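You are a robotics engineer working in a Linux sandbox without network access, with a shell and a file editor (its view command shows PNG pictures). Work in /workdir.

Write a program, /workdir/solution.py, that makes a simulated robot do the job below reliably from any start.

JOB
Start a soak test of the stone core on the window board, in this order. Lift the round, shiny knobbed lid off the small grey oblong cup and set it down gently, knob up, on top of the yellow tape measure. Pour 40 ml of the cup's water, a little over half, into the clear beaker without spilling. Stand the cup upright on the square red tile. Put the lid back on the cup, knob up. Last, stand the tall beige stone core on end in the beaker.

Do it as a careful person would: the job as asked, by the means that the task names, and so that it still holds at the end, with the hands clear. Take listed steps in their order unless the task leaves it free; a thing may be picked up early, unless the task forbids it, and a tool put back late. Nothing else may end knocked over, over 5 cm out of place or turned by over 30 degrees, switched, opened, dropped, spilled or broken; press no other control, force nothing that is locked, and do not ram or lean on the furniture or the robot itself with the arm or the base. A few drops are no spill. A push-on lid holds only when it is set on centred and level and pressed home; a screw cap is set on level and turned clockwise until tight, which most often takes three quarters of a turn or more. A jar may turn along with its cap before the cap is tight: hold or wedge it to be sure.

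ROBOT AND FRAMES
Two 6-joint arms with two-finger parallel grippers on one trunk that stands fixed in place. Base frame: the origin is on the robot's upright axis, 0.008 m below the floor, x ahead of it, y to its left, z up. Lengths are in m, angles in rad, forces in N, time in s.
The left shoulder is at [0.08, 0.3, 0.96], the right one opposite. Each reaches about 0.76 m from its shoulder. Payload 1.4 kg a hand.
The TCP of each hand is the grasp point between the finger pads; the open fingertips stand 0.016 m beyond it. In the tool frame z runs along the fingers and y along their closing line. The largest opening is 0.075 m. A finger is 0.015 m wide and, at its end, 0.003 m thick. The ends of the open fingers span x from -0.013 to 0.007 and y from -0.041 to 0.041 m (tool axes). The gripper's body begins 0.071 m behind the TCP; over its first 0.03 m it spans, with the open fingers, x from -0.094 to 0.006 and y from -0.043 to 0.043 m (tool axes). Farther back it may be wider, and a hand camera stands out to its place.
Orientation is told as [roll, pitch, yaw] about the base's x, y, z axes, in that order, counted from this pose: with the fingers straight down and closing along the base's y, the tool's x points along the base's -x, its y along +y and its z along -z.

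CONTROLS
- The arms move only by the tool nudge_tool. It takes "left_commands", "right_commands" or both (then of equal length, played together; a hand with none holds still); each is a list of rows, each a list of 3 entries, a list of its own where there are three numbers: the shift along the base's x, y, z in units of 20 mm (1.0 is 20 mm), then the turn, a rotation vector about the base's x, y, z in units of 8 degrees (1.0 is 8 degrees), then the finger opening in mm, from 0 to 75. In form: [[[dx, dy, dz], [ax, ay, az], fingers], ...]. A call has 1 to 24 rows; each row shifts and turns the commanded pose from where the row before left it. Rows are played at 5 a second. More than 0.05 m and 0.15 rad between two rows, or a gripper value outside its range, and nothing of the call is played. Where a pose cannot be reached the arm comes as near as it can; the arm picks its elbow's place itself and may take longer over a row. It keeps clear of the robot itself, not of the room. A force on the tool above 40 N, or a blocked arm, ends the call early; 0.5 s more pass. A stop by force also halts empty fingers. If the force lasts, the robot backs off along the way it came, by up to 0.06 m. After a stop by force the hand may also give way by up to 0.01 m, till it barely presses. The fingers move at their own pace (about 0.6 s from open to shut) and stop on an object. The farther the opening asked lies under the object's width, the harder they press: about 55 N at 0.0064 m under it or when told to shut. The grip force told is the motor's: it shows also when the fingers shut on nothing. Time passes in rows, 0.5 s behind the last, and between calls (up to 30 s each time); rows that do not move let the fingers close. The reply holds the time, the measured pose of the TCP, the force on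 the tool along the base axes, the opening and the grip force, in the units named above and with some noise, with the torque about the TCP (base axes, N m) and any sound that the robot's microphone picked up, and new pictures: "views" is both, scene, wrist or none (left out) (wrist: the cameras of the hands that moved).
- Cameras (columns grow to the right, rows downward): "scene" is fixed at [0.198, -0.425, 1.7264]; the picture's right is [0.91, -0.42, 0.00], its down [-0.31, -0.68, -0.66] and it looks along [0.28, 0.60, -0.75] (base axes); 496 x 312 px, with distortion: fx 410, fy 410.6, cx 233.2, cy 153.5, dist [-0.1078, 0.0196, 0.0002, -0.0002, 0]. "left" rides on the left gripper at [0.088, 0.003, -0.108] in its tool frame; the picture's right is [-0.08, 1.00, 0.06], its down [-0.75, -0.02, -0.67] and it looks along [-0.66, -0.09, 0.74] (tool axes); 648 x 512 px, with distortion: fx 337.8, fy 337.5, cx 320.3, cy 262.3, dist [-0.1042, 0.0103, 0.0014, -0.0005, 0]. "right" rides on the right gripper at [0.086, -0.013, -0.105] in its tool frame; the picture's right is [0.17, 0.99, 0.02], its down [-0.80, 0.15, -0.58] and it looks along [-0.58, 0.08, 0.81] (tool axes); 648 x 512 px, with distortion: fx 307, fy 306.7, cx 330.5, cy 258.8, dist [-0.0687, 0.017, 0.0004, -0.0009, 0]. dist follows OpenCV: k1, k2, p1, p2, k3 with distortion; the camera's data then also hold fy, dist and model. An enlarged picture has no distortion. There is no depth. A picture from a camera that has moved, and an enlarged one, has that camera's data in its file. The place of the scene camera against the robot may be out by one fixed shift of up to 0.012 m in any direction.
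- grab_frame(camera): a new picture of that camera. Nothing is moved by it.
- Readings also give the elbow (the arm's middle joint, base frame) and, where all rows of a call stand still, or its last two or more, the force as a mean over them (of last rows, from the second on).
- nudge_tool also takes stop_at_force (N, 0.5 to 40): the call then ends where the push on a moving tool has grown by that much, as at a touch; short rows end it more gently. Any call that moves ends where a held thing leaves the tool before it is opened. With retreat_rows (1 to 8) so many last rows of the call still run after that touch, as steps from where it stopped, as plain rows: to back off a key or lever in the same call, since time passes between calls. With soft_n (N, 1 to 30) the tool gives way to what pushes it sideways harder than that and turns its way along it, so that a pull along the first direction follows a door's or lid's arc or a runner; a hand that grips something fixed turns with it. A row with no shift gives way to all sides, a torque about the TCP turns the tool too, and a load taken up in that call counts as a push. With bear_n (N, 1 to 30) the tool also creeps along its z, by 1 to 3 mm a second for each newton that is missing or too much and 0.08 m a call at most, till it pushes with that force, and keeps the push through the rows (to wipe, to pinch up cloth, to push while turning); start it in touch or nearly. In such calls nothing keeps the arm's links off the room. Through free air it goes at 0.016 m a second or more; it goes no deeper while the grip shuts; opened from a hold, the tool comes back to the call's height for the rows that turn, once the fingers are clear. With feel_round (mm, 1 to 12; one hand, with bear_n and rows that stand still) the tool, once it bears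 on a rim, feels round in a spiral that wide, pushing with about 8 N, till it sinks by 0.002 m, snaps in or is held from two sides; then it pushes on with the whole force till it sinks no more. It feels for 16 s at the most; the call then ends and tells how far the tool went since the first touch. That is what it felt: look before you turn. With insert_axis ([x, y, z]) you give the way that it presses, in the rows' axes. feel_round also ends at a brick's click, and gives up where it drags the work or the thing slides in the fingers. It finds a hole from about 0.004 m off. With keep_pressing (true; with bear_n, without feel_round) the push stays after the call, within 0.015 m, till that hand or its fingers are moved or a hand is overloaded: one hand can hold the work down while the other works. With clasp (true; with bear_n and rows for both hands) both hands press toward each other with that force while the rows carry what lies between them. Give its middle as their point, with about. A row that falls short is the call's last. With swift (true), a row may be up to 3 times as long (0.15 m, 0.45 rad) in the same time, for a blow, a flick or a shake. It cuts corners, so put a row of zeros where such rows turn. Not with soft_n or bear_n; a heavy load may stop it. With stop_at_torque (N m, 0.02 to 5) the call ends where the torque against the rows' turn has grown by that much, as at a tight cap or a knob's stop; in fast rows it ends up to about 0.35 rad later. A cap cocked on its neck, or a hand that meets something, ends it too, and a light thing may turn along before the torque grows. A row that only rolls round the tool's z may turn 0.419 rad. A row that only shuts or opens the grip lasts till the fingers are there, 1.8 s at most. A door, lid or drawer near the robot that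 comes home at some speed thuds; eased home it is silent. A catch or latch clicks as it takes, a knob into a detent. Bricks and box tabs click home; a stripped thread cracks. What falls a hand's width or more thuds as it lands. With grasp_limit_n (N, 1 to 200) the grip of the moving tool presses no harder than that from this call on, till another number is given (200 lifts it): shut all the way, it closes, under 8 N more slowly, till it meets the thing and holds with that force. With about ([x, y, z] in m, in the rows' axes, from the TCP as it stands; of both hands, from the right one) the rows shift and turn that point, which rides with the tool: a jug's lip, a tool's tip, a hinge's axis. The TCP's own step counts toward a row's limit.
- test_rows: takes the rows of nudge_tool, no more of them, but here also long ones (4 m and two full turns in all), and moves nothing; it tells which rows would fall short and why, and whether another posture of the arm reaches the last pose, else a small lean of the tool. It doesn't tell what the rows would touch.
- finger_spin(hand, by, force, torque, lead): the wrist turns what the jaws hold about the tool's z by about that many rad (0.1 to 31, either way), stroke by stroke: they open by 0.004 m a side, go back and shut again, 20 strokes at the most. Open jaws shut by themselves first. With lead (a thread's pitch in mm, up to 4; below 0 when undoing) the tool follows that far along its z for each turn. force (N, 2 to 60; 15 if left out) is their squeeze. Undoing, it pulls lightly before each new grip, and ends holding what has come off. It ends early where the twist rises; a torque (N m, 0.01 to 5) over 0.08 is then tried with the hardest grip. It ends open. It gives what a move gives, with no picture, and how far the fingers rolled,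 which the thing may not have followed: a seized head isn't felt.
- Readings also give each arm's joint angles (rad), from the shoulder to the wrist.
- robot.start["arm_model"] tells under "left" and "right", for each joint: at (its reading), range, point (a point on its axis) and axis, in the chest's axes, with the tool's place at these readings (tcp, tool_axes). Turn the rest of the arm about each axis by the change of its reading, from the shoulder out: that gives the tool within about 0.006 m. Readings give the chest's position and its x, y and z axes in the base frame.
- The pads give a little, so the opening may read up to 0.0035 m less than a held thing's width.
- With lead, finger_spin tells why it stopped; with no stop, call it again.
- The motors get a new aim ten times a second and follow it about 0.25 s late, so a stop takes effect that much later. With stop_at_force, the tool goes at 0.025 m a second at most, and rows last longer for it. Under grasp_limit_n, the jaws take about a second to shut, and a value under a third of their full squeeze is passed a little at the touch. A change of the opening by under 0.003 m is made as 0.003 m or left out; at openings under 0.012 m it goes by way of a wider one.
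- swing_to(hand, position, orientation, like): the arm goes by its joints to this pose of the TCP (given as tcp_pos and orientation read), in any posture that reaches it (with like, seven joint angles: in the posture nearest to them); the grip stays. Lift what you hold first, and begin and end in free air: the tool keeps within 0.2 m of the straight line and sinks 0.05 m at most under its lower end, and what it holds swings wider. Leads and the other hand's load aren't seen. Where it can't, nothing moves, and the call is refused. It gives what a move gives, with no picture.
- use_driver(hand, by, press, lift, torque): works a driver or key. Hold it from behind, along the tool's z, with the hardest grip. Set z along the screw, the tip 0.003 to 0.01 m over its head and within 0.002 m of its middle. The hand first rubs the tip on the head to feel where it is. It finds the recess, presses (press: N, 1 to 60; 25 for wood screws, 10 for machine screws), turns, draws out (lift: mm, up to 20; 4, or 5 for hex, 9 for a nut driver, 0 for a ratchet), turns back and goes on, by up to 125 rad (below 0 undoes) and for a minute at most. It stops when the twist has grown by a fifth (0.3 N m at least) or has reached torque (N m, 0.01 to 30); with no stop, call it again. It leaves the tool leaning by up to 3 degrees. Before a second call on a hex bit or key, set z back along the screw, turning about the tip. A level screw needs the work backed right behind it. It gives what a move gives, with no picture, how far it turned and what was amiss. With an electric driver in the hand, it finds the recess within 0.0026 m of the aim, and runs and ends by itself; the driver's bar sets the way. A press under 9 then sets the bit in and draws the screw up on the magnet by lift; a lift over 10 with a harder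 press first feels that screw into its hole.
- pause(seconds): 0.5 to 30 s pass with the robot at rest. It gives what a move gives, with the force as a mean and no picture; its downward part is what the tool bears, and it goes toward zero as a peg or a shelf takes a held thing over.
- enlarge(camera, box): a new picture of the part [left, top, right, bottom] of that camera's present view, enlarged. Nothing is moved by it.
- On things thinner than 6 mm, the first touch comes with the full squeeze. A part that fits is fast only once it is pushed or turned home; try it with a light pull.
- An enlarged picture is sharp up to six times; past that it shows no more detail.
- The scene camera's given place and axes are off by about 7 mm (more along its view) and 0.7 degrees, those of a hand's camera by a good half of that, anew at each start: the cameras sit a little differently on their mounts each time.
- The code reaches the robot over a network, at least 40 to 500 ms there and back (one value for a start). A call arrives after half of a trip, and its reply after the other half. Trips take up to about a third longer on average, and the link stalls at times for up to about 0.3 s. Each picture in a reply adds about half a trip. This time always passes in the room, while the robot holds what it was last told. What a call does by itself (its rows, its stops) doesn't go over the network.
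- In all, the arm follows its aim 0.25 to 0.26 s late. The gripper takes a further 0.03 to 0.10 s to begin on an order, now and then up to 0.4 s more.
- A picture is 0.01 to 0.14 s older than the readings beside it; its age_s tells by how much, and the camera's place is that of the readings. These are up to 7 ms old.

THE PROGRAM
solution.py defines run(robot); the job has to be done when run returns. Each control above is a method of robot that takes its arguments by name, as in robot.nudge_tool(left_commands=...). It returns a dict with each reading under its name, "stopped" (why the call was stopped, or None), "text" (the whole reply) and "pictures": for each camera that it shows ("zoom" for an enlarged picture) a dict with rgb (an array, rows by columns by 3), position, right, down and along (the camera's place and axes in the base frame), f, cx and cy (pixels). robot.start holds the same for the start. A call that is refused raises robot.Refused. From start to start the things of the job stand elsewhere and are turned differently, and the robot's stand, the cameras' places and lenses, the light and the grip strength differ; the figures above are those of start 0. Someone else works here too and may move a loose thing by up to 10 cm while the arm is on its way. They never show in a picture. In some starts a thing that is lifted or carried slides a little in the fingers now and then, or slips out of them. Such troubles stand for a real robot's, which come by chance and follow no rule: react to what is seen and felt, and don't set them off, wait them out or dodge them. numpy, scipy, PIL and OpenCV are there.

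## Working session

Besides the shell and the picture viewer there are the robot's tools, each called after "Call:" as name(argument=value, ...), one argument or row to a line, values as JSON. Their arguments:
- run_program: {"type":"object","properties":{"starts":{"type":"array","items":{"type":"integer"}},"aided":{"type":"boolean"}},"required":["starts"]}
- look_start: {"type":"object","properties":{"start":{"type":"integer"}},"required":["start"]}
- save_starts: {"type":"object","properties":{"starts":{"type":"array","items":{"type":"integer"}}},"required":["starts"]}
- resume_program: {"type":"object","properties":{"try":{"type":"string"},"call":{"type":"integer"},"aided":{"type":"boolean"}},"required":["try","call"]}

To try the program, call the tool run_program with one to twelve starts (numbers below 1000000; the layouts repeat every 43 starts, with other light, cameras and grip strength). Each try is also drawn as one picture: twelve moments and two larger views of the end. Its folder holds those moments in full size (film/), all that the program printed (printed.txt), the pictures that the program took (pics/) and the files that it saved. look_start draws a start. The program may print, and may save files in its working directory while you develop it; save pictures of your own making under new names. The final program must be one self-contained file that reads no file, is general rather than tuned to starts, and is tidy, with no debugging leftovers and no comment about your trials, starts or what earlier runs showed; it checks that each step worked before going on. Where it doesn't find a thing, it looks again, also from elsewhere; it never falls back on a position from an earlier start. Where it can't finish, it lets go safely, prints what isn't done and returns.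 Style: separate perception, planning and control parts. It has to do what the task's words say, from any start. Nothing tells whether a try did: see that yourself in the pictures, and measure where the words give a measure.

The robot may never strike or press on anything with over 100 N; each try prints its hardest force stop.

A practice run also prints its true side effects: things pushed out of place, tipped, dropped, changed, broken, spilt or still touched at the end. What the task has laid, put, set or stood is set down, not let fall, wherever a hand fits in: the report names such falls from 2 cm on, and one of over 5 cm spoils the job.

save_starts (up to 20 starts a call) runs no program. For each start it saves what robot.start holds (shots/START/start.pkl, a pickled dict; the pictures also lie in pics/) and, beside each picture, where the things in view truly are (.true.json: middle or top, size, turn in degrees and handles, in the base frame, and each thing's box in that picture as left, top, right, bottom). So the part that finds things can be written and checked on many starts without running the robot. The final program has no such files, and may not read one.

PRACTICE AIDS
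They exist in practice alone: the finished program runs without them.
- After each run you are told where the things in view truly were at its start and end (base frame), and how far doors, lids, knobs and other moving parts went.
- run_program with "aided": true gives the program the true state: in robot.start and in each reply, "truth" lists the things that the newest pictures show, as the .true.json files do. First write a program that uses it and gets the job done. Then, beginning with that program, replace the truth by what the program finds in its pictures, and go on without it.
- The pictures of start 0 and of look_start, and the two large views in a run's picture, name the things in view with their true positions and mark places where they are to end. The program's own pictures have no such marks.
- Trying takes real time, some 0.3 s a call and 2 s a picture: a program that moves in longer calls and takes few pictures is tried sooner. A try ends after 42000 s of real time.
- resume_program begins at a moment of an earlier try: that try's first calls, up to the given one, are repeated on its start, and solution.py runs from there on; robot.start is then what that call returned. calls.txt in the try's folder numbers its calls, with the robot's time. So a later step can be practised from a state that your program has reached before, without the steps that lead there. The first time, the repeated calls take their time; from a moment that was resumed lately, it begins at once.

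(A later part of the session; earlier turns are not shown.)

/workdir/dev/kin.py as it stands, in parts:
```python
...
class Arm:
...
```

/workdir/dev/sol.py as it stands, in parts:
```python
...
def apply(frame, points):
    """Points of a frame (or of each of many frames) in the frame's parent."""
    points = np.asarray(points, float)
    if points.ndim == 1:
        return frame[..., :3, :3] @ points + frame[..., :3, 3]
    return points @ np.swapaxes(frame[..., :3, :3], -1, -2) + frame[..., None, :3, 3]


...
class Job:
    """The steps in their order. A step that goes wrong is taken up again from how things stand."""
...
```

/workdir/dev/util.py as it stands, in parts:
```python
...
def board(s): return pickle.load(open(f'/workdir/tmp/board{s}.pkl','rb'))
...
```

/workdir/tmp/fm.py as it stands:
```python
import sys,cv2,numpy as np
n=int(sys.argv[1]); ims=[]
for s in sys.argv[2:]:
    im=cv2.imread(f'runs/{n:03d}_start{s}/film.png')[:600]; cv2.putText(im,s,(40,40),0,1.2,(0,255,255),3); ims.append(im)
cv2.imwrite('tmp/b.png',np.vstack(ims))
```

```bash
cd /workdir && cat tmp/kin.py && cat tmp/kk.sh && cat dev/util.py | head -120
```

```text
"""kinematic simulation of the whole job with true poses"""
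import sys,time,types; sys.path.insert(0,'/workdir/dev')
from util import *; import sol; from sol import *
ROWS=[0]; OUT=[]
def _send(self,c,**k):
    j,sp=self.errors.nominal.inverse(c); ROWS[0]+=len(c)+4
    if sp.min()<-.03: OUT.append('!limit %.2f %s %s'%(sp.min(),'/'.join(f.name for f in __import__('traceback').extract_stack()[-6:-2]),j[sp.argmin()].round(2)))
    self._note(self.aim,self.opening or W[0]); self.command=c[-1]
W=[0]; Arm._send=_send; ArmErrors.true_tool=lambda s,p:p.tool
def pic(self):
    v=copy(self.view); v.posture=self.posture; v.given=self.aim@self.mount; v.place(); self.view=v; ROWS[0]+=4; return v
Arm.picture=pic; Arm.close_up=lambda s,p:None; sol.seat=lambda v,t,g,s:g; sol.calibrate_mount=lambda v:None; Board.align=lambda *a:True
def mw(v,c): return (74*ML if J.water.full is None else 34*ML),.8
sol.gauge=mw
def chk(self,t,v):
    s=max([x[2] for x in self._fitter(t,[v])._sightings(t.pose)] or [0]); SH[t.name]=s
    if s>.5: t.missing=False
    return s>.3
SH={}; Scene.check=chk
tk=Hand.take
def take(self,m): W[0]=m.grasps.width; OUT.append(self.side[0].upper()+':'+m.thing.name+'*'*(W[0]<.01)+('%.0f/%.1f'%(180-lean(m.hold.grasp)/DEG,m.cost) if len(sys.argv)>2 else '')); tk(self,m)
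Arm.weigh=lambda s:None
Hand.take=take
rk=Planner.route
def route(self,a,b):
    try: p=rk(self,a,b)
    except Trouble:
        pickle.dump((self,a,b),open('/workdir/tmp/route.pkl','wb')); raise
    run=np.r_[0,norm(np.diff(p[:,:3,3],axis=0),axis=1).cumsum()]; c=self._clearance(p,self.linkage.inverse(p)[0]); r=self._risk(c,run[:,None])
    if r>.4: k=(np.minimum(c[0],c[-1])-c.min(0)).argmax(); OUT.append('risk%.1f(o%d %dmm)'%(r,k,1000*c.min(0)[k]))
    return p
Planner.route=route
ok_=Planner.outlook
def outlook(self,t,sh,near):
    r=ok_(self,t,sh,near)
    if len(sys.argv)>2 and abs(r[2,1])>.15 and not self.laden: OUT.append('roll:'+sys._getframe(2).f_code.co_name[:4])
    return r
Planner.outlook=outlook
sol.print=lambda *a: OUT.append(' '.join(map(str,a))) if not str(a[0]).startswith(('Done','Poured')) else None
def jiggle(S,rng):
    t=S.things[rng.integers(1,6)]
    for _ in range(100):
        d=about(2,rng.uniform(0,7))[:,0]*rng.uniform(.04,.1); P=shifted(t.pose,d)@pose(rotation=about(2,rng.uniform(-.5,.5))); X=apply(P,skin(t.shape.corners,.01)); B=apply(inv(S.board.frame),X)
        if B[:,0].min()>.01 and B[:,0].max()<.255 and B[:,1].min()>.14 and B[:,1].max()<.81 and min(x.distance(X).min() for o in S.things[1:] if o is not t for x in o.solids())>.012:
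            t.pose=P
            if t is S.cup: S.lid.pose=shifted(S.lid.pose,d)
            return t.name
Job.TRIES=3
for s in eval(sys.argv[1]):
    S=true_scene(s%100); OUT.clear(); ROWS[0]=0; t=time.process_time()
    if s>=10000:
        O=true_scene(s//100%100)
        for a,b in zip(S.things,O.things): a.pose=S.board.frame@inv(O.board.frame)@b.pose
        far=lambda t:[norm((t.foot-[.08,y,0])[:2]) for y in (.3,-.3)]
        if max(min(far(t)) for t in S.things)>.74: continue
        OUT.append('(b %.2f %.2f t %.2f)'%(*far(S.beaker),far(S.tile)[0]))
    elif s>=100: OUT.append('(%s moved)'%jiggle(S,np.random.default_rng(s)))
    J=Job(types.SimpleNamespace(start=start(s%100),pause=lambda seconds:0,Refused=KeyError))
    def survey_():
        J.scene=J.left.scene=S
        for h,p in ((J.left,TOURS['left'][-1]),(J.right,RESTS['right'])): h.aim=p; h._note(p,.075)
        if hasattr(J,'stow_right'): J.stow_right()
    J.survey=survey_; J.run(); print(s,'sim %.0fs cpu %.0fs'%(ROWS[0]*.2,time.process_time()-t),*OUT[:14],flush=True)
export OMP_NUM_THREADS=1; cd /workdir
python3 tmp/kin.py "list($1)[::2]" > tmp/k0.txt 2>&1 & python3 tmp/kin.py "list($1)[1::2]" > tmp/k1.txt 2>&1; wait
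cat tmp/k0.txt tmp/k1.txt | sort -n | grep -v "^[0-9]* sim [0-9]*s cpu [0-9]*s \(([a-z ]*) \)\?L:lid L:cup L:lid L:core$" | cut -c1-${2:-170}
import json,pickle,numpy as np,cv2
def truth(i):
    T={}
    for c in ['scene','left','right']:
        for t in json.load(open(f'/workdir/shots/{i}/pics/000_{c}.true.json'))['things']: T[t['name']]=t
    return T
def start(i): return pickle.load(open(f'/workdir/shots/{i}/start.pkl','rb'))
def proj(p,X):
    X=np.asarray(X,float); d=X-p['position']
    z=d@p['along']; x=d@p['right']/z; y=d@p['down']/z
    k=p.get('dist',np.zeros(5)); r=x*x+y*y; g=1+k[0]*r+k[1]*r*r
    return np.stack([p['f']*(x*g+2*k[2]*x*y+k[3]*(r+2*x*x))+p['cx'],p.get('fy',p['f'])*(y*g+k[2]*(r+2*y*y)+2*k[3]*x*y)+p['cy']],-1)
def sheet(ims,n,path,scale=1):
    h=max(i.shape[0] for i in ims); w=max(i.shape[1] for i in ims)
    ims=[cv2.copyMakeBorder(i if i.ndim==3 else cv2.cvtColor(i,cv2.COLOR_GRAY2RGB),0,h-i.shape[0],0,w-i.shape[1],cv2.BORDER_CONSTANT) for i in ims]
    while len(ims)%n: ims.append(np.zeros_like(ims[0]))
    o=np.vstack([np.hstack(ims[i:i+n]) for i in range(0,len(ims),n)])
    if scale!=1: o=cv2.resize(o,None,fx=scale,fy=scale,interpolation=cv2.INTER_AREA if scale<1 else cv2.INTER_CUBIC)
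    cv2.imwrite(path,o[...,::-1])
def circ(c,r,z,n=48):
    a=np.linspace(0,2*np.pi,n); return np.c_[c[0]+r*np.cos(a),c[1]+r*np.sin(a),z+0*a]
def rect(c,s,yaw,z):
    a=np.radians(yaw); u=np.array([np.cos(a),np.sin(a)]); v=np.array([-u[1],u[0]])
    P=[np.r_[np.array(c[:2])+i*u*s[0]/2+j*v*s[1]/2,z] for i,j in [(1,1),(1,-1),(-1,-1),(-1,1),(1,1)]]
    return np.vstack([np.linspace(P[i],P[i+1],10) for i in range(4)])
def curves(T):
    C=[]
    for n,t in T.items():
        if n in('plug',): C.append(circ(t['centre'],.034,t['foot_top_z'][0]))
        if n in('test beaker','stone core'): C+=[circ(t['centre'],t['size'][1]/2,z) for z in t['foot_top_z']]
        if n in('gauging cup','lifted quarry tile','tape measure'): C+=[rect(t['centre'],t['size'],t['yaw'],z) for z in t['foot_top_z']]
    return C
def draw(p,C,col=(0,255,0),im=None):
    im=p['rgb'].copy() if im is None else im
    for c in C:
        d=c-p['position']
        if ((d@p['along'])<0.4*np.linalg.norm(d,axis=1)).any(): continue
        cv2.polylines(im,[np.round(proj(p,c)*16).astype(np.int32)],False,col,1,cv2.LINE_AA,4)
    return im
def runlog(n,s="*"):
    import glob; return pickle.load(open(glob.glob(f'/workdir/runs/{n:03d}_start{s}/log.pkl')[0],'rb'))
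def flip(im): return np.ascontiguousarray(im[::-1,::-1])
def posture_of(r,side,link,load=0):
    import sol
    from scipy.spatial.transform import Rotation
    T=sol.pose(r[side+'_tcp_pos'],Rotation.from_euler('xyz',r[side+'_orientation']).as_matrix()@sol.FINGERS_DOWN)
    q=link.inverse(T)[0]; P=sol.Posture(T,q,r[side+'_opening'],load)
    if 'cmd' in r and r['cmd'][0]==side: P.way=-np.tanh((q-link.inverse(sol.pose(*r['cmd'][1:]))[0])/.004)
    return P
def dots(v,X,im=None,col=(0,255,0),k=1):
    if im is None: im=cv2.resize(v.rgb,None,fx=k,fy=k,interpolation=cv2.INTER_CUBIC)
    for u in v.project(X):
        x,y=np.round((u+.5)*k-.5).astype(int)
        if 0<=x<im.shape[1] and 0<=y<im.shape[0]: im[y,x]=col
    return im
def fat(v,X,k=1,im=None,col=(0,255,0)):
    if im is None: im=cv2.resize(v.rgb,None,fx=k,fy=k,interpolation=cv2.INTER_CUBIC)
    for u in v.project(X): cv2.circle(im,tuple(np.round(((u+.5)*k-.5)*16).astype(int).tolist()),12,col,-1,cv2.LINE_AA,4)
    return im
def mkview(d,P,E):
    import sol
    v=sol.View.__new__(sol.View); v.rgb=d['rgb']; v.lens=sol.Lens.__new__(sol.Lens); v.lens.__dict__=d['lens']; v.given=d['given']; v.errors=E; v.posture=sol.Posture(**P) if P else None; v.place(); return v
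def survey(s):
    import sol,glob
    o=pickle.load(open(sorted(glob.glob(f'/workdir/runs/*_start{s}/survey.pkl'))[-1],'rb')); E=sol.ArmErrors(sol.Linkage(start(s%43),'left'))
    return [mkview(d,P,E) for d,P in o['views']],o
NAMES={'plug':'LID','gauging cup':'CUP','test beaker':'BEAKER','stone core':'CORE','lifted quarry tile':'TILE','tape measure':'TAPE'}
def true_things(s):
    import sol
    T=truth(s%43) if isinstance(s,int) else s
    return {k:(getattr(sol,k),sol.pose([*T[n]['centre'][:2],T[n]['foot_top_z'][0]],sol.about(2,np.radians(T[n]['yaw'])))) for n,k in NAMES.items() if n in T}
def board(s): return pickle.load(open(f'/workdir/tmp/board{s}.pkl','rb'))
def crop(v,P,size=300,pad=8,marks=True):
    u=v.project(P); u=u[u[:,0]>-500]; c=(u.min(0)+u.max(0))/2; h=(u.max(0)-u.min(0)).max()/2+pad; k=size/2/h
    up=v.project(P.mean(0)+[0,0,.01])-v.project(P.mean(0)); up/=np.linalg.norm(up); R=k*np.array([[-up[1],up[0]],-up]); M=np.c_[R,size/2-R@c]
    im=cv2.warpAffine(v.rgb,M,(size,size),flags=cv2.INTER_CUBIC)
    if marks:
        for x in u@R.T+M[:,2]: cv2.circle(im,tuple(np.round(x*16).astype(int).tolist()),8,(0,255,0),-1,cv2.LINE_AA,4)
    return im
def true_scene(s):
    import sol,types
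    T=truth(s%43); B=sol.Board.__new__(sol.Board); B.height=T['gauging cup']['foot_top_z'][0]
    c=np.array([t['centre'] for n,t in T.items() if n.startswith('scrap')] or [t['centre'] for n,t in T.items() if n.startswith('yello')])[0]; l=np.array(T['laser level']['centre']) if 'laser level' in T else c+[0,.82,0]; loc=np.array([.143,.105,0] if any(n.startswith('scrap') for n in T) else [.045,.159,0])
    R=sol.about(2,sol.bearing(l-c)-sol.bearing(np.array([.142,.926,0])-loc)); R=sol.about(2,np.radians(-37.8)) if s%43==39 else R; o=c-R@loc; B.frame=sol.pose([*o[:2],B.height],R); S=sol.Scene(B)
    for k,(sh,P) in true_things(s).items(): t=getattr(S,k.lower()); t.pose=P; t.missing=False
    return S
def arm(s,side):
    import sol,types
    return sol.Hand(types.SimpleNamespace(start=start(s%43)),side)
def rec(n,s):
    f=open(f'/workdir/runs/{n:03d}_start{s}/rec.pkl','rb')
    while True:
        try: yield pickle.load(f)
        except EOFError: return
def calls(n,s,lo=0,hi=10**6):
    i=-1
    for name,k,r in rec(n,s):
        if name!='joints': i+=1
        if i>hi: return
        if i>=lo: yield i,name,k,r
class Replay:
    """feeds a run's recorded replies to a (slightly) changed program"""
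    Refused=KeyError
    def __init__(s,n,st,stop=10**6): s.it=((a,b,c) for a,b,c in rec(n,st) if a!='joints'); s.start=next(s.it)[2]; s.n=0; s.stop=stop; s.truth={}
    def __getattr__(s,name):
        def call(**k):
            if s.n>=s.stop: raise StopIteration
            a,b,c=next(s.it); s.n+=1; assert a==name,(s.n,a,name)
            s.truth.update({t['name']:t for t in c.get('truth') or []})
            return c
        return call
def samples(pat='*'):
    "yields (run name, Scene as after the look, sample)"
    import glob,sol
    for f in sorted(glob.glob(f'/workdir/tmp/ups{pat}.pkl')):
        B,size,ups=pickle.load(open(f,'rb'))
        for u in ups:
            S=sol.Scene(B); S.tape.shape=sol.TAPE.scaled(size)
            for t in S.things: t.pose,t.missing=u['after'][t.name]
            yield f[16:-4],S,u
```

```bash
cd /workdir && cat src/35_board.py
```

```text
# ======================================================================================
# Perception: the board's pattern as the measure for cameras and arms
# ======================================================================================

class Chart:
    """A raster of a level plane in front of the robot: columns along x, rows along y."""

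    CORNER, EXTENT = np.array([0.22, -0.45]), np.array([0.76, 1.12])

    def __init__(self, step):
        self.step = step
        self.size = tuple(np.round(self.EXTENT / step).astype(int).tolist())

    def places(self, cells, height):
        """The points at (column, row) pairs."""
        return np.insert(self.CORNER + (cells + 0.5) * self.step, 2, height, axis=-1)

    def cells(self, points):
        """The (column, row) pairs of points."""
        return (points[..., :2] - self.CORNER) / self.step - 0.5

    def plane(self, height):
        """The points of all cells."""
        return self.places(np.dstack(np.meshgrid(*map(np.arange, self.size))), height)

    def draw(self, view, image, height, screens=()):
        """An image of a view as it looks from above on a plane, and where the plane shows."""
        points = Chart(0.008).plane(height)
        steep = view.eye[2] - height > 0.2 * norm(points - view.eye, axis=-1)
        seen = np.float32(steep & view.sees(points, screens))
        pixels = cv2.resize(np.float32(view.project(points)), self.size)
        return sample(image, pixels), cv2.resize(seen, self.size) > 0.999


FINE, COARSE = Chart(0.001), Chart(0.002)


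def overhead_grain(views, height, doubt=0.5):
    """The views' mean grain on a level plane: only edges that lie in it stay sharp.

    The doubt weakens it where few views show the plane; where none does, it is zero.
    """
    total, count = 0, doubt
    for view in views:
        tones, seen = COARSE.draw(view, view.tones, height)
        seen = cv2.erode(np.float32(seen), None)[..., None]
        total, count = total + grain(tones, 0.8) * seen, count + seen
    return total / count


class Pattern:
    """The fine pattern of the board from above, and where it is known."""

    HALF = 10

    def __init__(self, image, known):
        self.image, self.known = image, known

    @classmethod
    def of(cls, view, height, screens=()):
        tones, seen = FINE.draw(view, view.tones.mean(2), height, screens)
        fine = cv2.GaussianBlur(tones, (0, 0), 1) - cv2.GaussianBlur(tones, (0, 0), 4)
        return cls(np.uint8(np.clip(128 + 400 * fine, 0, 255)), seen)

    def match(self, other, reach):
        """Cells of this pattern, and the cells at most reach away where the other shows them."""
        size = 2 * self.HALF + 1
        shared = cv2.erode(np.uint8(self.known & other.known), np.ones((size, size)), borderValue=0)
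        stride = max(10, int(np.sqrt(shared.sum() / 400)))
        padded = cv2.copyMakeBorder(other.image, *[reach] * 4, cv2.BORDER_REPLICATE)
        pairs = []
        for y, x in np.argwhere(shared[::stride, ::stride]) * stride - self.HALF:
            peak = self._peak(cv2.matchTemplate(
                padded[y:y + size + 2 * reach, x:x + size + 2 * reach],
                self.image[y:y + size, x:x + size], cv2.TM_CCOEFF_NORMED))
            if peak is not None:
                pairs.append([[x, y], peak + [x, y] - reach])
        pairs = np.reshape(pairs, (-1, 2, 2)) + self.HALF
        if len(pairs) >= 15:
            agree = cv2.findHomography(pairs[:, 0], pairs[:, 1], cv2.RANSAC, 1.2)[1]
            pairs = pairs[agree.ravel() > 0]
        return (pairs[:, 0], pairs[:, 1]) if len(pairs) >= 15 else None

    @staticmethod
    def _peak(scores):
        _, best, _, (x, y) = cv2.minMaxLoc(scores)
        if best < 0.65 or min(x, y) == 0 or max(x, y) == len(scores) - 1:
            return None
        (a, b, c), (d, e, f), (g, h, i) = scores[y - 1:y + 2, x - 1:x + 2].tolist()
        skew = (c + g - a - i) / 4
        curvature = np.array([[2 * e - d - f, skew], [skew, 2 * e - b - h]])
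        least, most = np.linalg.eigvalsh(curvature)
        if least < max(0.01, 0.08 * most):
            return None
        return [x, y] + np.linalg.solve(curvature, [(f - d) / 2, (h - b) / 2])

    def agrees(self, other):
        """Where both patterns show the same."""
        first, second = (np.float32(pattern.image) - 128 for pattern in (self, other))
        both, one, two = (cv2.blur(a * b, (17, 17))
                          for a, b in ((first, second), (first, first), (second, second)))
        return self.known & other.known & (both > 0.35 * (one + two) + 7)


def estimate(values, covariance, misfit, rounds):
    """Update values and their covariance so that the misfits (rows of two) become small."""
    root, taken = np.linalg.cholesky(covariance), np.zeros(len(values))
    for _ in range(rounds):
        now = values + root @ taken
        errors = misfit(now)
        slopes = np.array([(misfit(now + 1e-3 * step) - errors).ravel() / 1e-3 for step in root.T])
        sizes = norm(errors, axis=1)
        weighted = slopes * np.repeat(1 / (1 + (sizes / np.median(sizes) / 3)**2), 2)
        matrix = np.eye(len(values)) + weighted @ slopes.T
        taken = taken - np.linalg.solve(matrix, taken + weighted @ errors.ravel())
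    return values + root @ taken, root @ inv(matrix) @ root.T


def calibrate_mount(views):
    """Find how a hand's camera sits, from the fingers that all its views show alike."""
    view = views[0].carried_to(np.eye(4))
    view.rgb = sum(np.float32(each.rgb) for each in views) / len(views)
    opening = view.posture.opening
    chains = [chain for edges in FINGER_EDGES for chain in both_fingers(edges, opening)]
    outline = edge_points([(chain[:-1], chain[1:], 0) for chain in chains], 0.0015)
    fit = OutlineFitter(lambda eye: outline, [view], np.eye(6) * 0.004, None).fit(np.eye(4))
    if fit.score < 0.4:
        raise Trouble("the hand's camera doesn't show its fingers")
    mount = inv(fit.pose) @ nudged(np.eye(4), view.errors.values[ArmErrors.MOUNT])
    view.errors.values[ArmErrors.MOUNT] = step_between(np.eye(4), mount)


# From the front edge of the board to the dust sheet before the window.
BOARD_DEPTH = 0.266


class Board:
    """The board's height, pattern and extent, from views of one hand, whose errors come with it."""

    def __init__(self, views, height):
        self.height = height
        errors = views[0].errors
        prior = np.r_[errors.values, height], np.diag(np.r_[errors.SPREAD, 0.04]**2)
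        self._adopt(views, prior[0])
        for reach, apart in ((36, 2), (6, len(views))):
            links = self._links(views, reach, apart)
            if len(links) < 4:
                raise Trouble("the window board isn't in sight")
            values, covariance = estimate(*prior, partial(self._misfit, views, links), 5)
            self._adopt(views, values)
            errors.covariance = covariance[:-1, :-1]
        self.frame = self._corner(views)
        self.pattern = self._mosaic(views)

    def _adopt(self, views, values):
        views[0].errors.values, self.height = values[:-1], values[-1]
        for view in views:
            view.place()

    def _links(self, views, reach, apart):
        """Pairs of views, with rays of the first and pixels of the second to the same spots."""
        patterns, links = [Pattern.of(view, self.height) for view in views], []
        for i, j in combinations(range(len(views)), 2):
            cells = patterns[i].match(patterns[j], reach) if j - i <= apart else None
            if cells:
                first, second = (view.project(FINE.places(spots, self.height))
                                 for view, spots in zip((views[i], views[j]), cells))
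                links.append((views[i], views[i].lens.rays(first), views[j], second))
        return links

    def _misfit(self, views, links, values):
        self._adopt(views, values)
        return np.vstack([second.project(first.cast(rays, self.height)) - pixels
                          for first, rays, second, pixels in links]) / 3

    def _corner(self, views):
        """A frame at the right end of the board's front edge, with y along that edge."""
        edges = overhead_grain(views, self.height)
        xs, ys = np.arange(0.2, 0.65, 0.002), np.arange(-0.5, 0.5, 0.004)

        def lines(rotation):
            return np.column_stack(grid(xs, 0, self.height)) + ys[:, None, None] * rotation[:, 1]

        def strengths(rotation):
            found = sample(edges, COARSE.cells(lines(rotation))) @ doubled(rotation[:, 0])
            return cv2.blur(found, (3, 1)).sum(0)

        rotation = max(about(2, np.arange(-48, 48, 0.3) * DEG),
                       key=lambda each: strengths(each).max())
        front = lines(rotation)[ys < 0, strengths(rotation).argmax()]
        found = sample(overhead_grain(views, self.height, 0.001), COARSE.cells(front[None]))[0]
        # The edge begins behind a stretch that is in view and shows none.
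        evidence = np.cumsum((found @ doubled(rotation[:, 0]) - 0.8) * found.any(1))
        stretch = 15
        end = stretch + (2 * evidence[stretch:] - evidence[:-stretch]).argmin()
        return pose(front[end], rotation)

    def covers(self, points, border=0.0):
        """Whether points lie over the board."""
        x, y, _ = np.moveaxis(apply(inv(self.frame), points), -1, 0)
        return (x > border) & (x < BOARD_DEPTH - border) & (y > 0.4 * x + border)

    def _mosaic(self, views):
        """Blend the views where they agree: there the board lies bare."""
        patterns = [Pattern.of(view, self.height) for view in views]
        votes = np.zeros((len(views), *FINE.size[::-1]), np.uint8)
        for i, j in combinations(range(len(views)), 2):
            votes[[i, j]] += patterns[i].agrees(patterns[j])
        total = votes.sum(0, dtype=np.float32)
        image = sum(np.float32(pattern.image) * count for pattern, count in zip(patterns, votes))
        return Pattern(np.uint8((image + 0.128) / (total + 0.001)),
                       (total >= 2) & self.covers(FINE.plane(self.height)))

    def align(self, view, screens, reach=10):
        """Correct the errors of a view's camera by the part of the board that it shows."""
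        view.place()
        cells = self.pattern.match(Pattern.of(view, self.height, screens), reach)
        if cells is None:
            return False
        spots, seeming = (FINE.places(each, self.height) for each in cells)
        pixels, errors = view.project(seeming), view.errors

        def misfit(values):
            errors.values = values
            view.place()
            return (view.project(spots) - pixels) / 2

        errors.values, errors.covariance = estimate(
            errors.values, errors.covariance + np.diag(errors.DRIFT**2), misfit, 3)
        view.place()
        return True
```

```bash
cd /workdir && python3 - <<'E'
s=open('tmp/kin.py').read()
s=s.replace("Job.TRIES=3","""fo=Arm.follow
def follow(self,path,speed):
    if self.held:
        F=path@self.grip; B=apply(inv(self.scene.board.frame),F[:,:3,3])
        st=np.r_[0,norm(np.diff(B,axis=0),axis=1)]
        if st.sum()>.08 or B[:,0].min()<.04:
            OUT.append('[%s len %.2f minx %.3f over %.2f zmax %.2f]'%(sys._getframe(2).f_code.co_name,st.sum(),B[:,0].min(),st[B[:,0]<.03].sum(),B[:,2].max()))
            if len(sys.argv)>2 and self.held.name=='core': print(B[::3].round(3).tolist())
        STAT.append((s,self.held.name,st.sum(),st[B[:,0]<.03].sum(),st[B[:,0]<.0].sum(),B[:,0].min(),(st*B[:,2]).sum(),st[B[:,2]>.05].sum()))
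    fo(self,path,speed)
Arm.follow=follow; STAT=[]
import atexit; atexit.register(lambda: pickle.dump(STAT,open('/workdir/tmp/stat%d.pkl'%(STAT[0][0]%2),'wb')))
Job.TRIES=3""").replace("OUT[:14]","OUT[:40]")
open('tmp/kin4.py','w').write(s)
E
OMP_NUM_THREADS=1 python3 tmp/kin4.py "[4]" v
```

```text
[[0.118, 0.195, 0.025], [0.118, 0.195, 0.048], [0.118, 0.195, 0.071], [0.118, 0.195, 0.094]]
[[0.118, 0.195, 0.11], [0.118, 0.195, 0.11], [0.118, 0.195, 0.11], [0.116, 0.202, 0.109], [0.112, 0.222, 0.106], [0.106, 0.242, 0.104], [0.099, 0.261, 0.102], [0.092, 0.28, 0.099], [0.085, 0.298, 0.097], [0.076, 0.316, 0.095], [0.067, 0.333, 0.092], [0.064, 0.339, 0.091], [0.064, 0.339, 0.091], [0.064, 0.339, 0.091]]
[[0.064, 0.339, 0.091], [0.064, 0.339, 0.101], [0.064, 0.339, 0.11], [0.071, 0.342, 0.113], [0.093, 0.35, 0.113], [0.115, 0.36, 0.113], [0.137, 0.372, 0.113], [0.158, 0.386, 0.113], [0.179, 0.401, 0.113], [0.199, 0.419, 0.113], [0.218, 0.438, 0.113], [0.225, 0.444, 0.113], [0.225, 0.444, 0.113], [0.225, 0.444, 0.113]]
4 sim 166s cpu 10s L:lid40/3.3 [face len 0.15 minx 0.052 over 0.00 zmax 0.11] roll:meas L:cup40/9.1 [face len 0.28 minx 0.159 over 0.00 zmax 0.12] [face len 0.30 minx 0.134 over 0.00 zmax 0.11] L:lid35/4.4 [face len 0.38 minx 0.052 over 0.00 zmax 0.14] L:core60/1.0 [_rise len 0.08 minx 0.118 over 0.00 zmax 0.11] [face len 0.16 minx 0.064 over 0.00 zmax 0.11] [put len 0.22 minx 0.064 over 0.00 zmax 0.11]
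```

```bash
cd /workdir && sed -e 's/^Job.TRIES=3/Job.TRIES=3; Tactics.DETOUR=1.5/' tmp/kin4.py > tmp/kin5.py && OMP_NUM_THREADS=1 python3 tmp/kin5.py "[4]" v | cut -c1-900
```

```text
[[0.118, 0.195, 0.025], [0.103, 0.21, 0.068], [0.088, 0.226, 0.111], [0.087, 0.243, 0.125], [0.096, 0.28, 0.125], [0.1, 0.316, 0.125], [0.102, 0.351, 0.125], [0.099, 0.385, 0.125], [0.094, 0.417, 0.125], [0.085, 0.448, 0.125], [0.074, 0.476, 0.125], [0.07, 0.485, 0.111], [0.07, 0.485, 0.068], [0.07, 0.485, 0.025]]
[[0.07, 0.485, 0.022], [0.07, 0.485, 0.046], [0.07, 0.485, 0.07], [0.07, 0.485, 0.094]]
[[0.07, 0.485, 0.109], [0.07, 0.485, 0.109], [0.07, 0.485, 0.109], [0.073, 0.487, 0.107], [0.081, 0.493, 0.098], [0.09, 0.5, 0.089], [0.098, 0.507, 0.081], [0.106, 0.514, 0.072], [0.114, 0.522, 0.063], [0.122, 0.53, 0.054], [0.13, 0.539, 0.046], [0.132, 0.541, 0.043], [0.132, 0.541, 0.043], [0.132, 0.541, 0.043]]
[[0.132, 0.541, 0.043], [0.132, 0.541, 0.073], [0.132, 0.541, 0.103], [0.137, 0.538, 0.113], [0.15, 0.528, 0.113], [0.163, 0.516, 0.113], [0.175, 0.504, 0.113], [0.187, 0.492, 0.113], [0.199, 0.478, 0.113], [0.21, 0.464, 0.113], [0.221, 0.45, 0.113], [0.225, 0.444, 0.113], [0.225, 0.444, 0.113], [0.225, 0.444, 0.113]]
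4 sim 194s cpu 12s L:lid40/3.3 [face len 0.15 minx 0.052 over 0.00 zmax 0.11] L:core50/6.8 [put len 0.47 minx 0.070 over 0.00 zmax 0.13] roll:meas L:cup50/5.2 [_rise len 0.08 minx 0.201 over 0.00 zmax 0.11] [face len 0.10 minx 0.118 over 0.00 zmax 0.11] [pour len 0.15 minx 0.118 over 0.00 zmax 0.11] [face len 0.27 minx 0.123 over 0.00 zmax 0.11] L:lid35/4.4 [face len 0.37 minx 0.052 over 0.00 zmax 0.17] [put len 0.11 minx 0.157 over 0.00 zmax 0.14] L:core50/1.0 [_rise len 0.09 minx 0.070 over 0.00 zmax 0.11] [face len 0.11 minx 0.070 over 0.00 zmax 0.11] [put len 0.20 minx 0.132 over 0.00 zmax 0.11]
```

```bash
cd /workdir && python3 tmp/fm.py 38 500 504 508 512 516 && python3 tmp/lv.py 38 '{500:(.501,.128,.915,.507,.124),504:(.425,.161,.908,.427,.16),508:(.46,.281,.919,.46,.282),512:(.742,-.02,.902,.744,-.018),516:(.55,.109,.918,.553,.108)}'; md5sum solution.py
```

```text
500 /156_left.json score 0.53 shown 1.00
504 /161_left.json score 0.50 shown 0.95
508 /194_left.json score 0.39 shown 1.00
512 199_right.json score 0.48 shown 1.00
516 /186_left.json score 0.49 shown 1.00
27d8ecbe1a0dda5f6b21071a01f46c8a  solution.py
```

View /workdir/tmp/b.png

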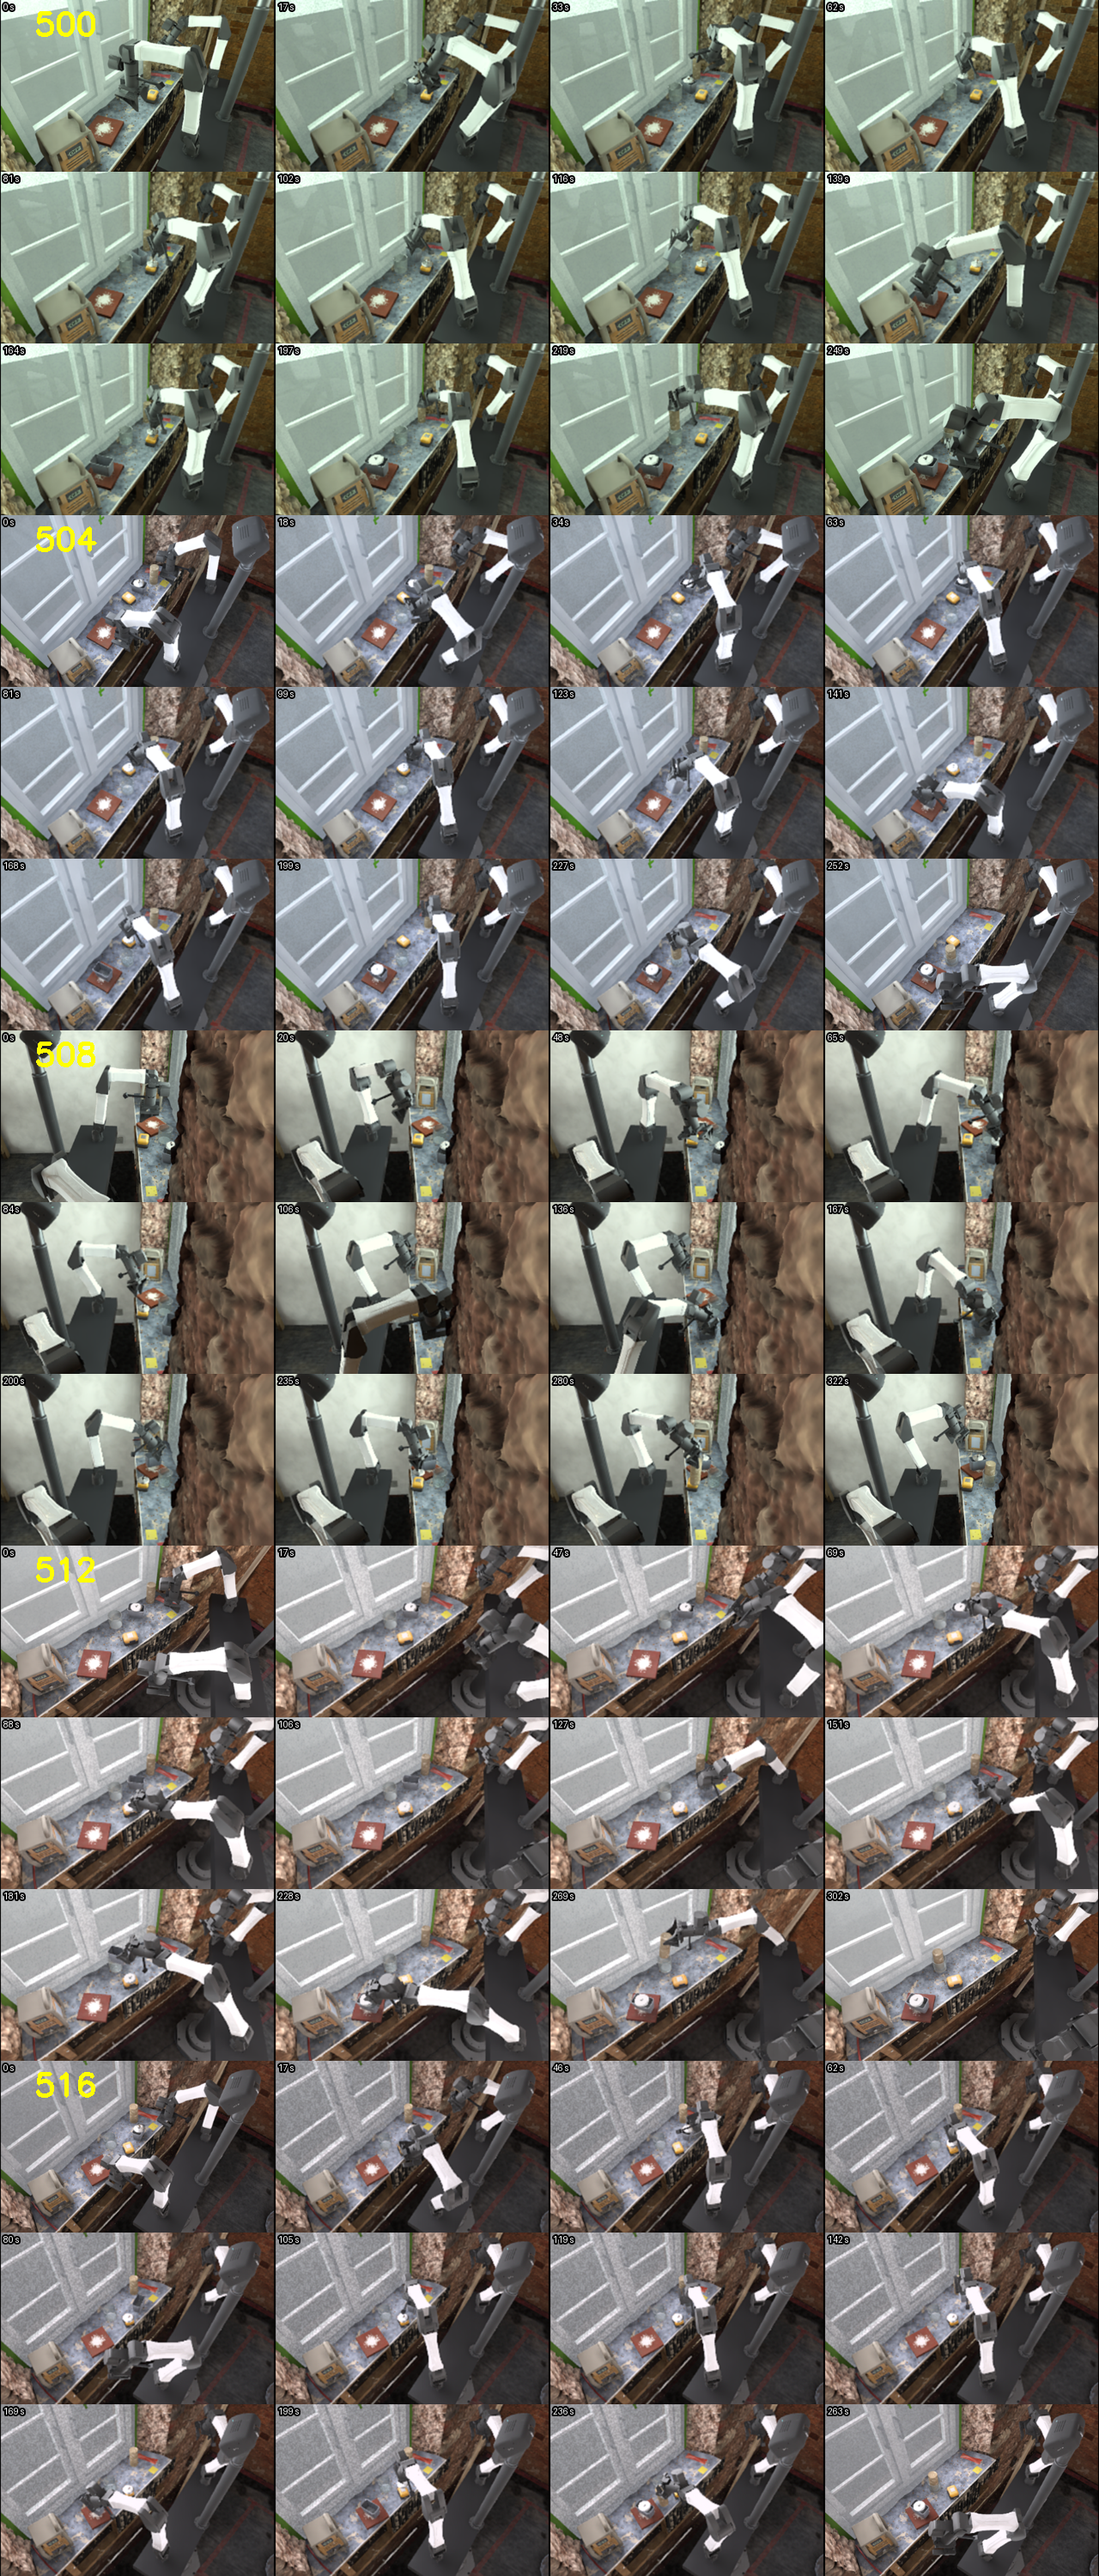

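View /workdir/tmp/a.png

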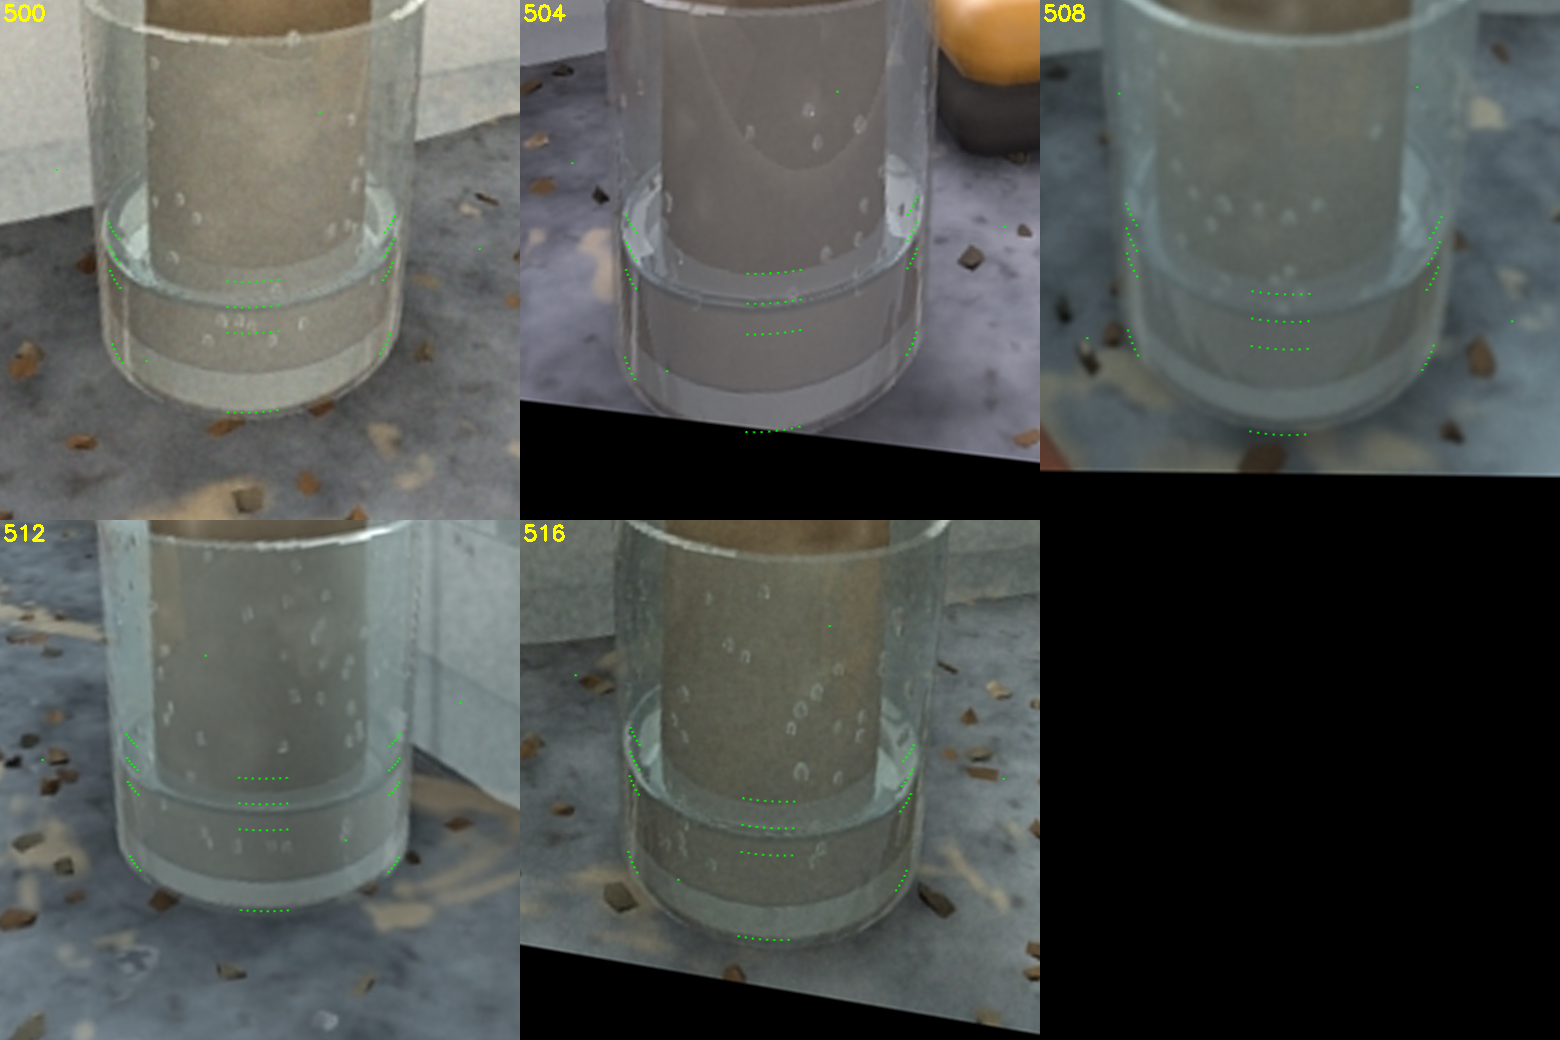

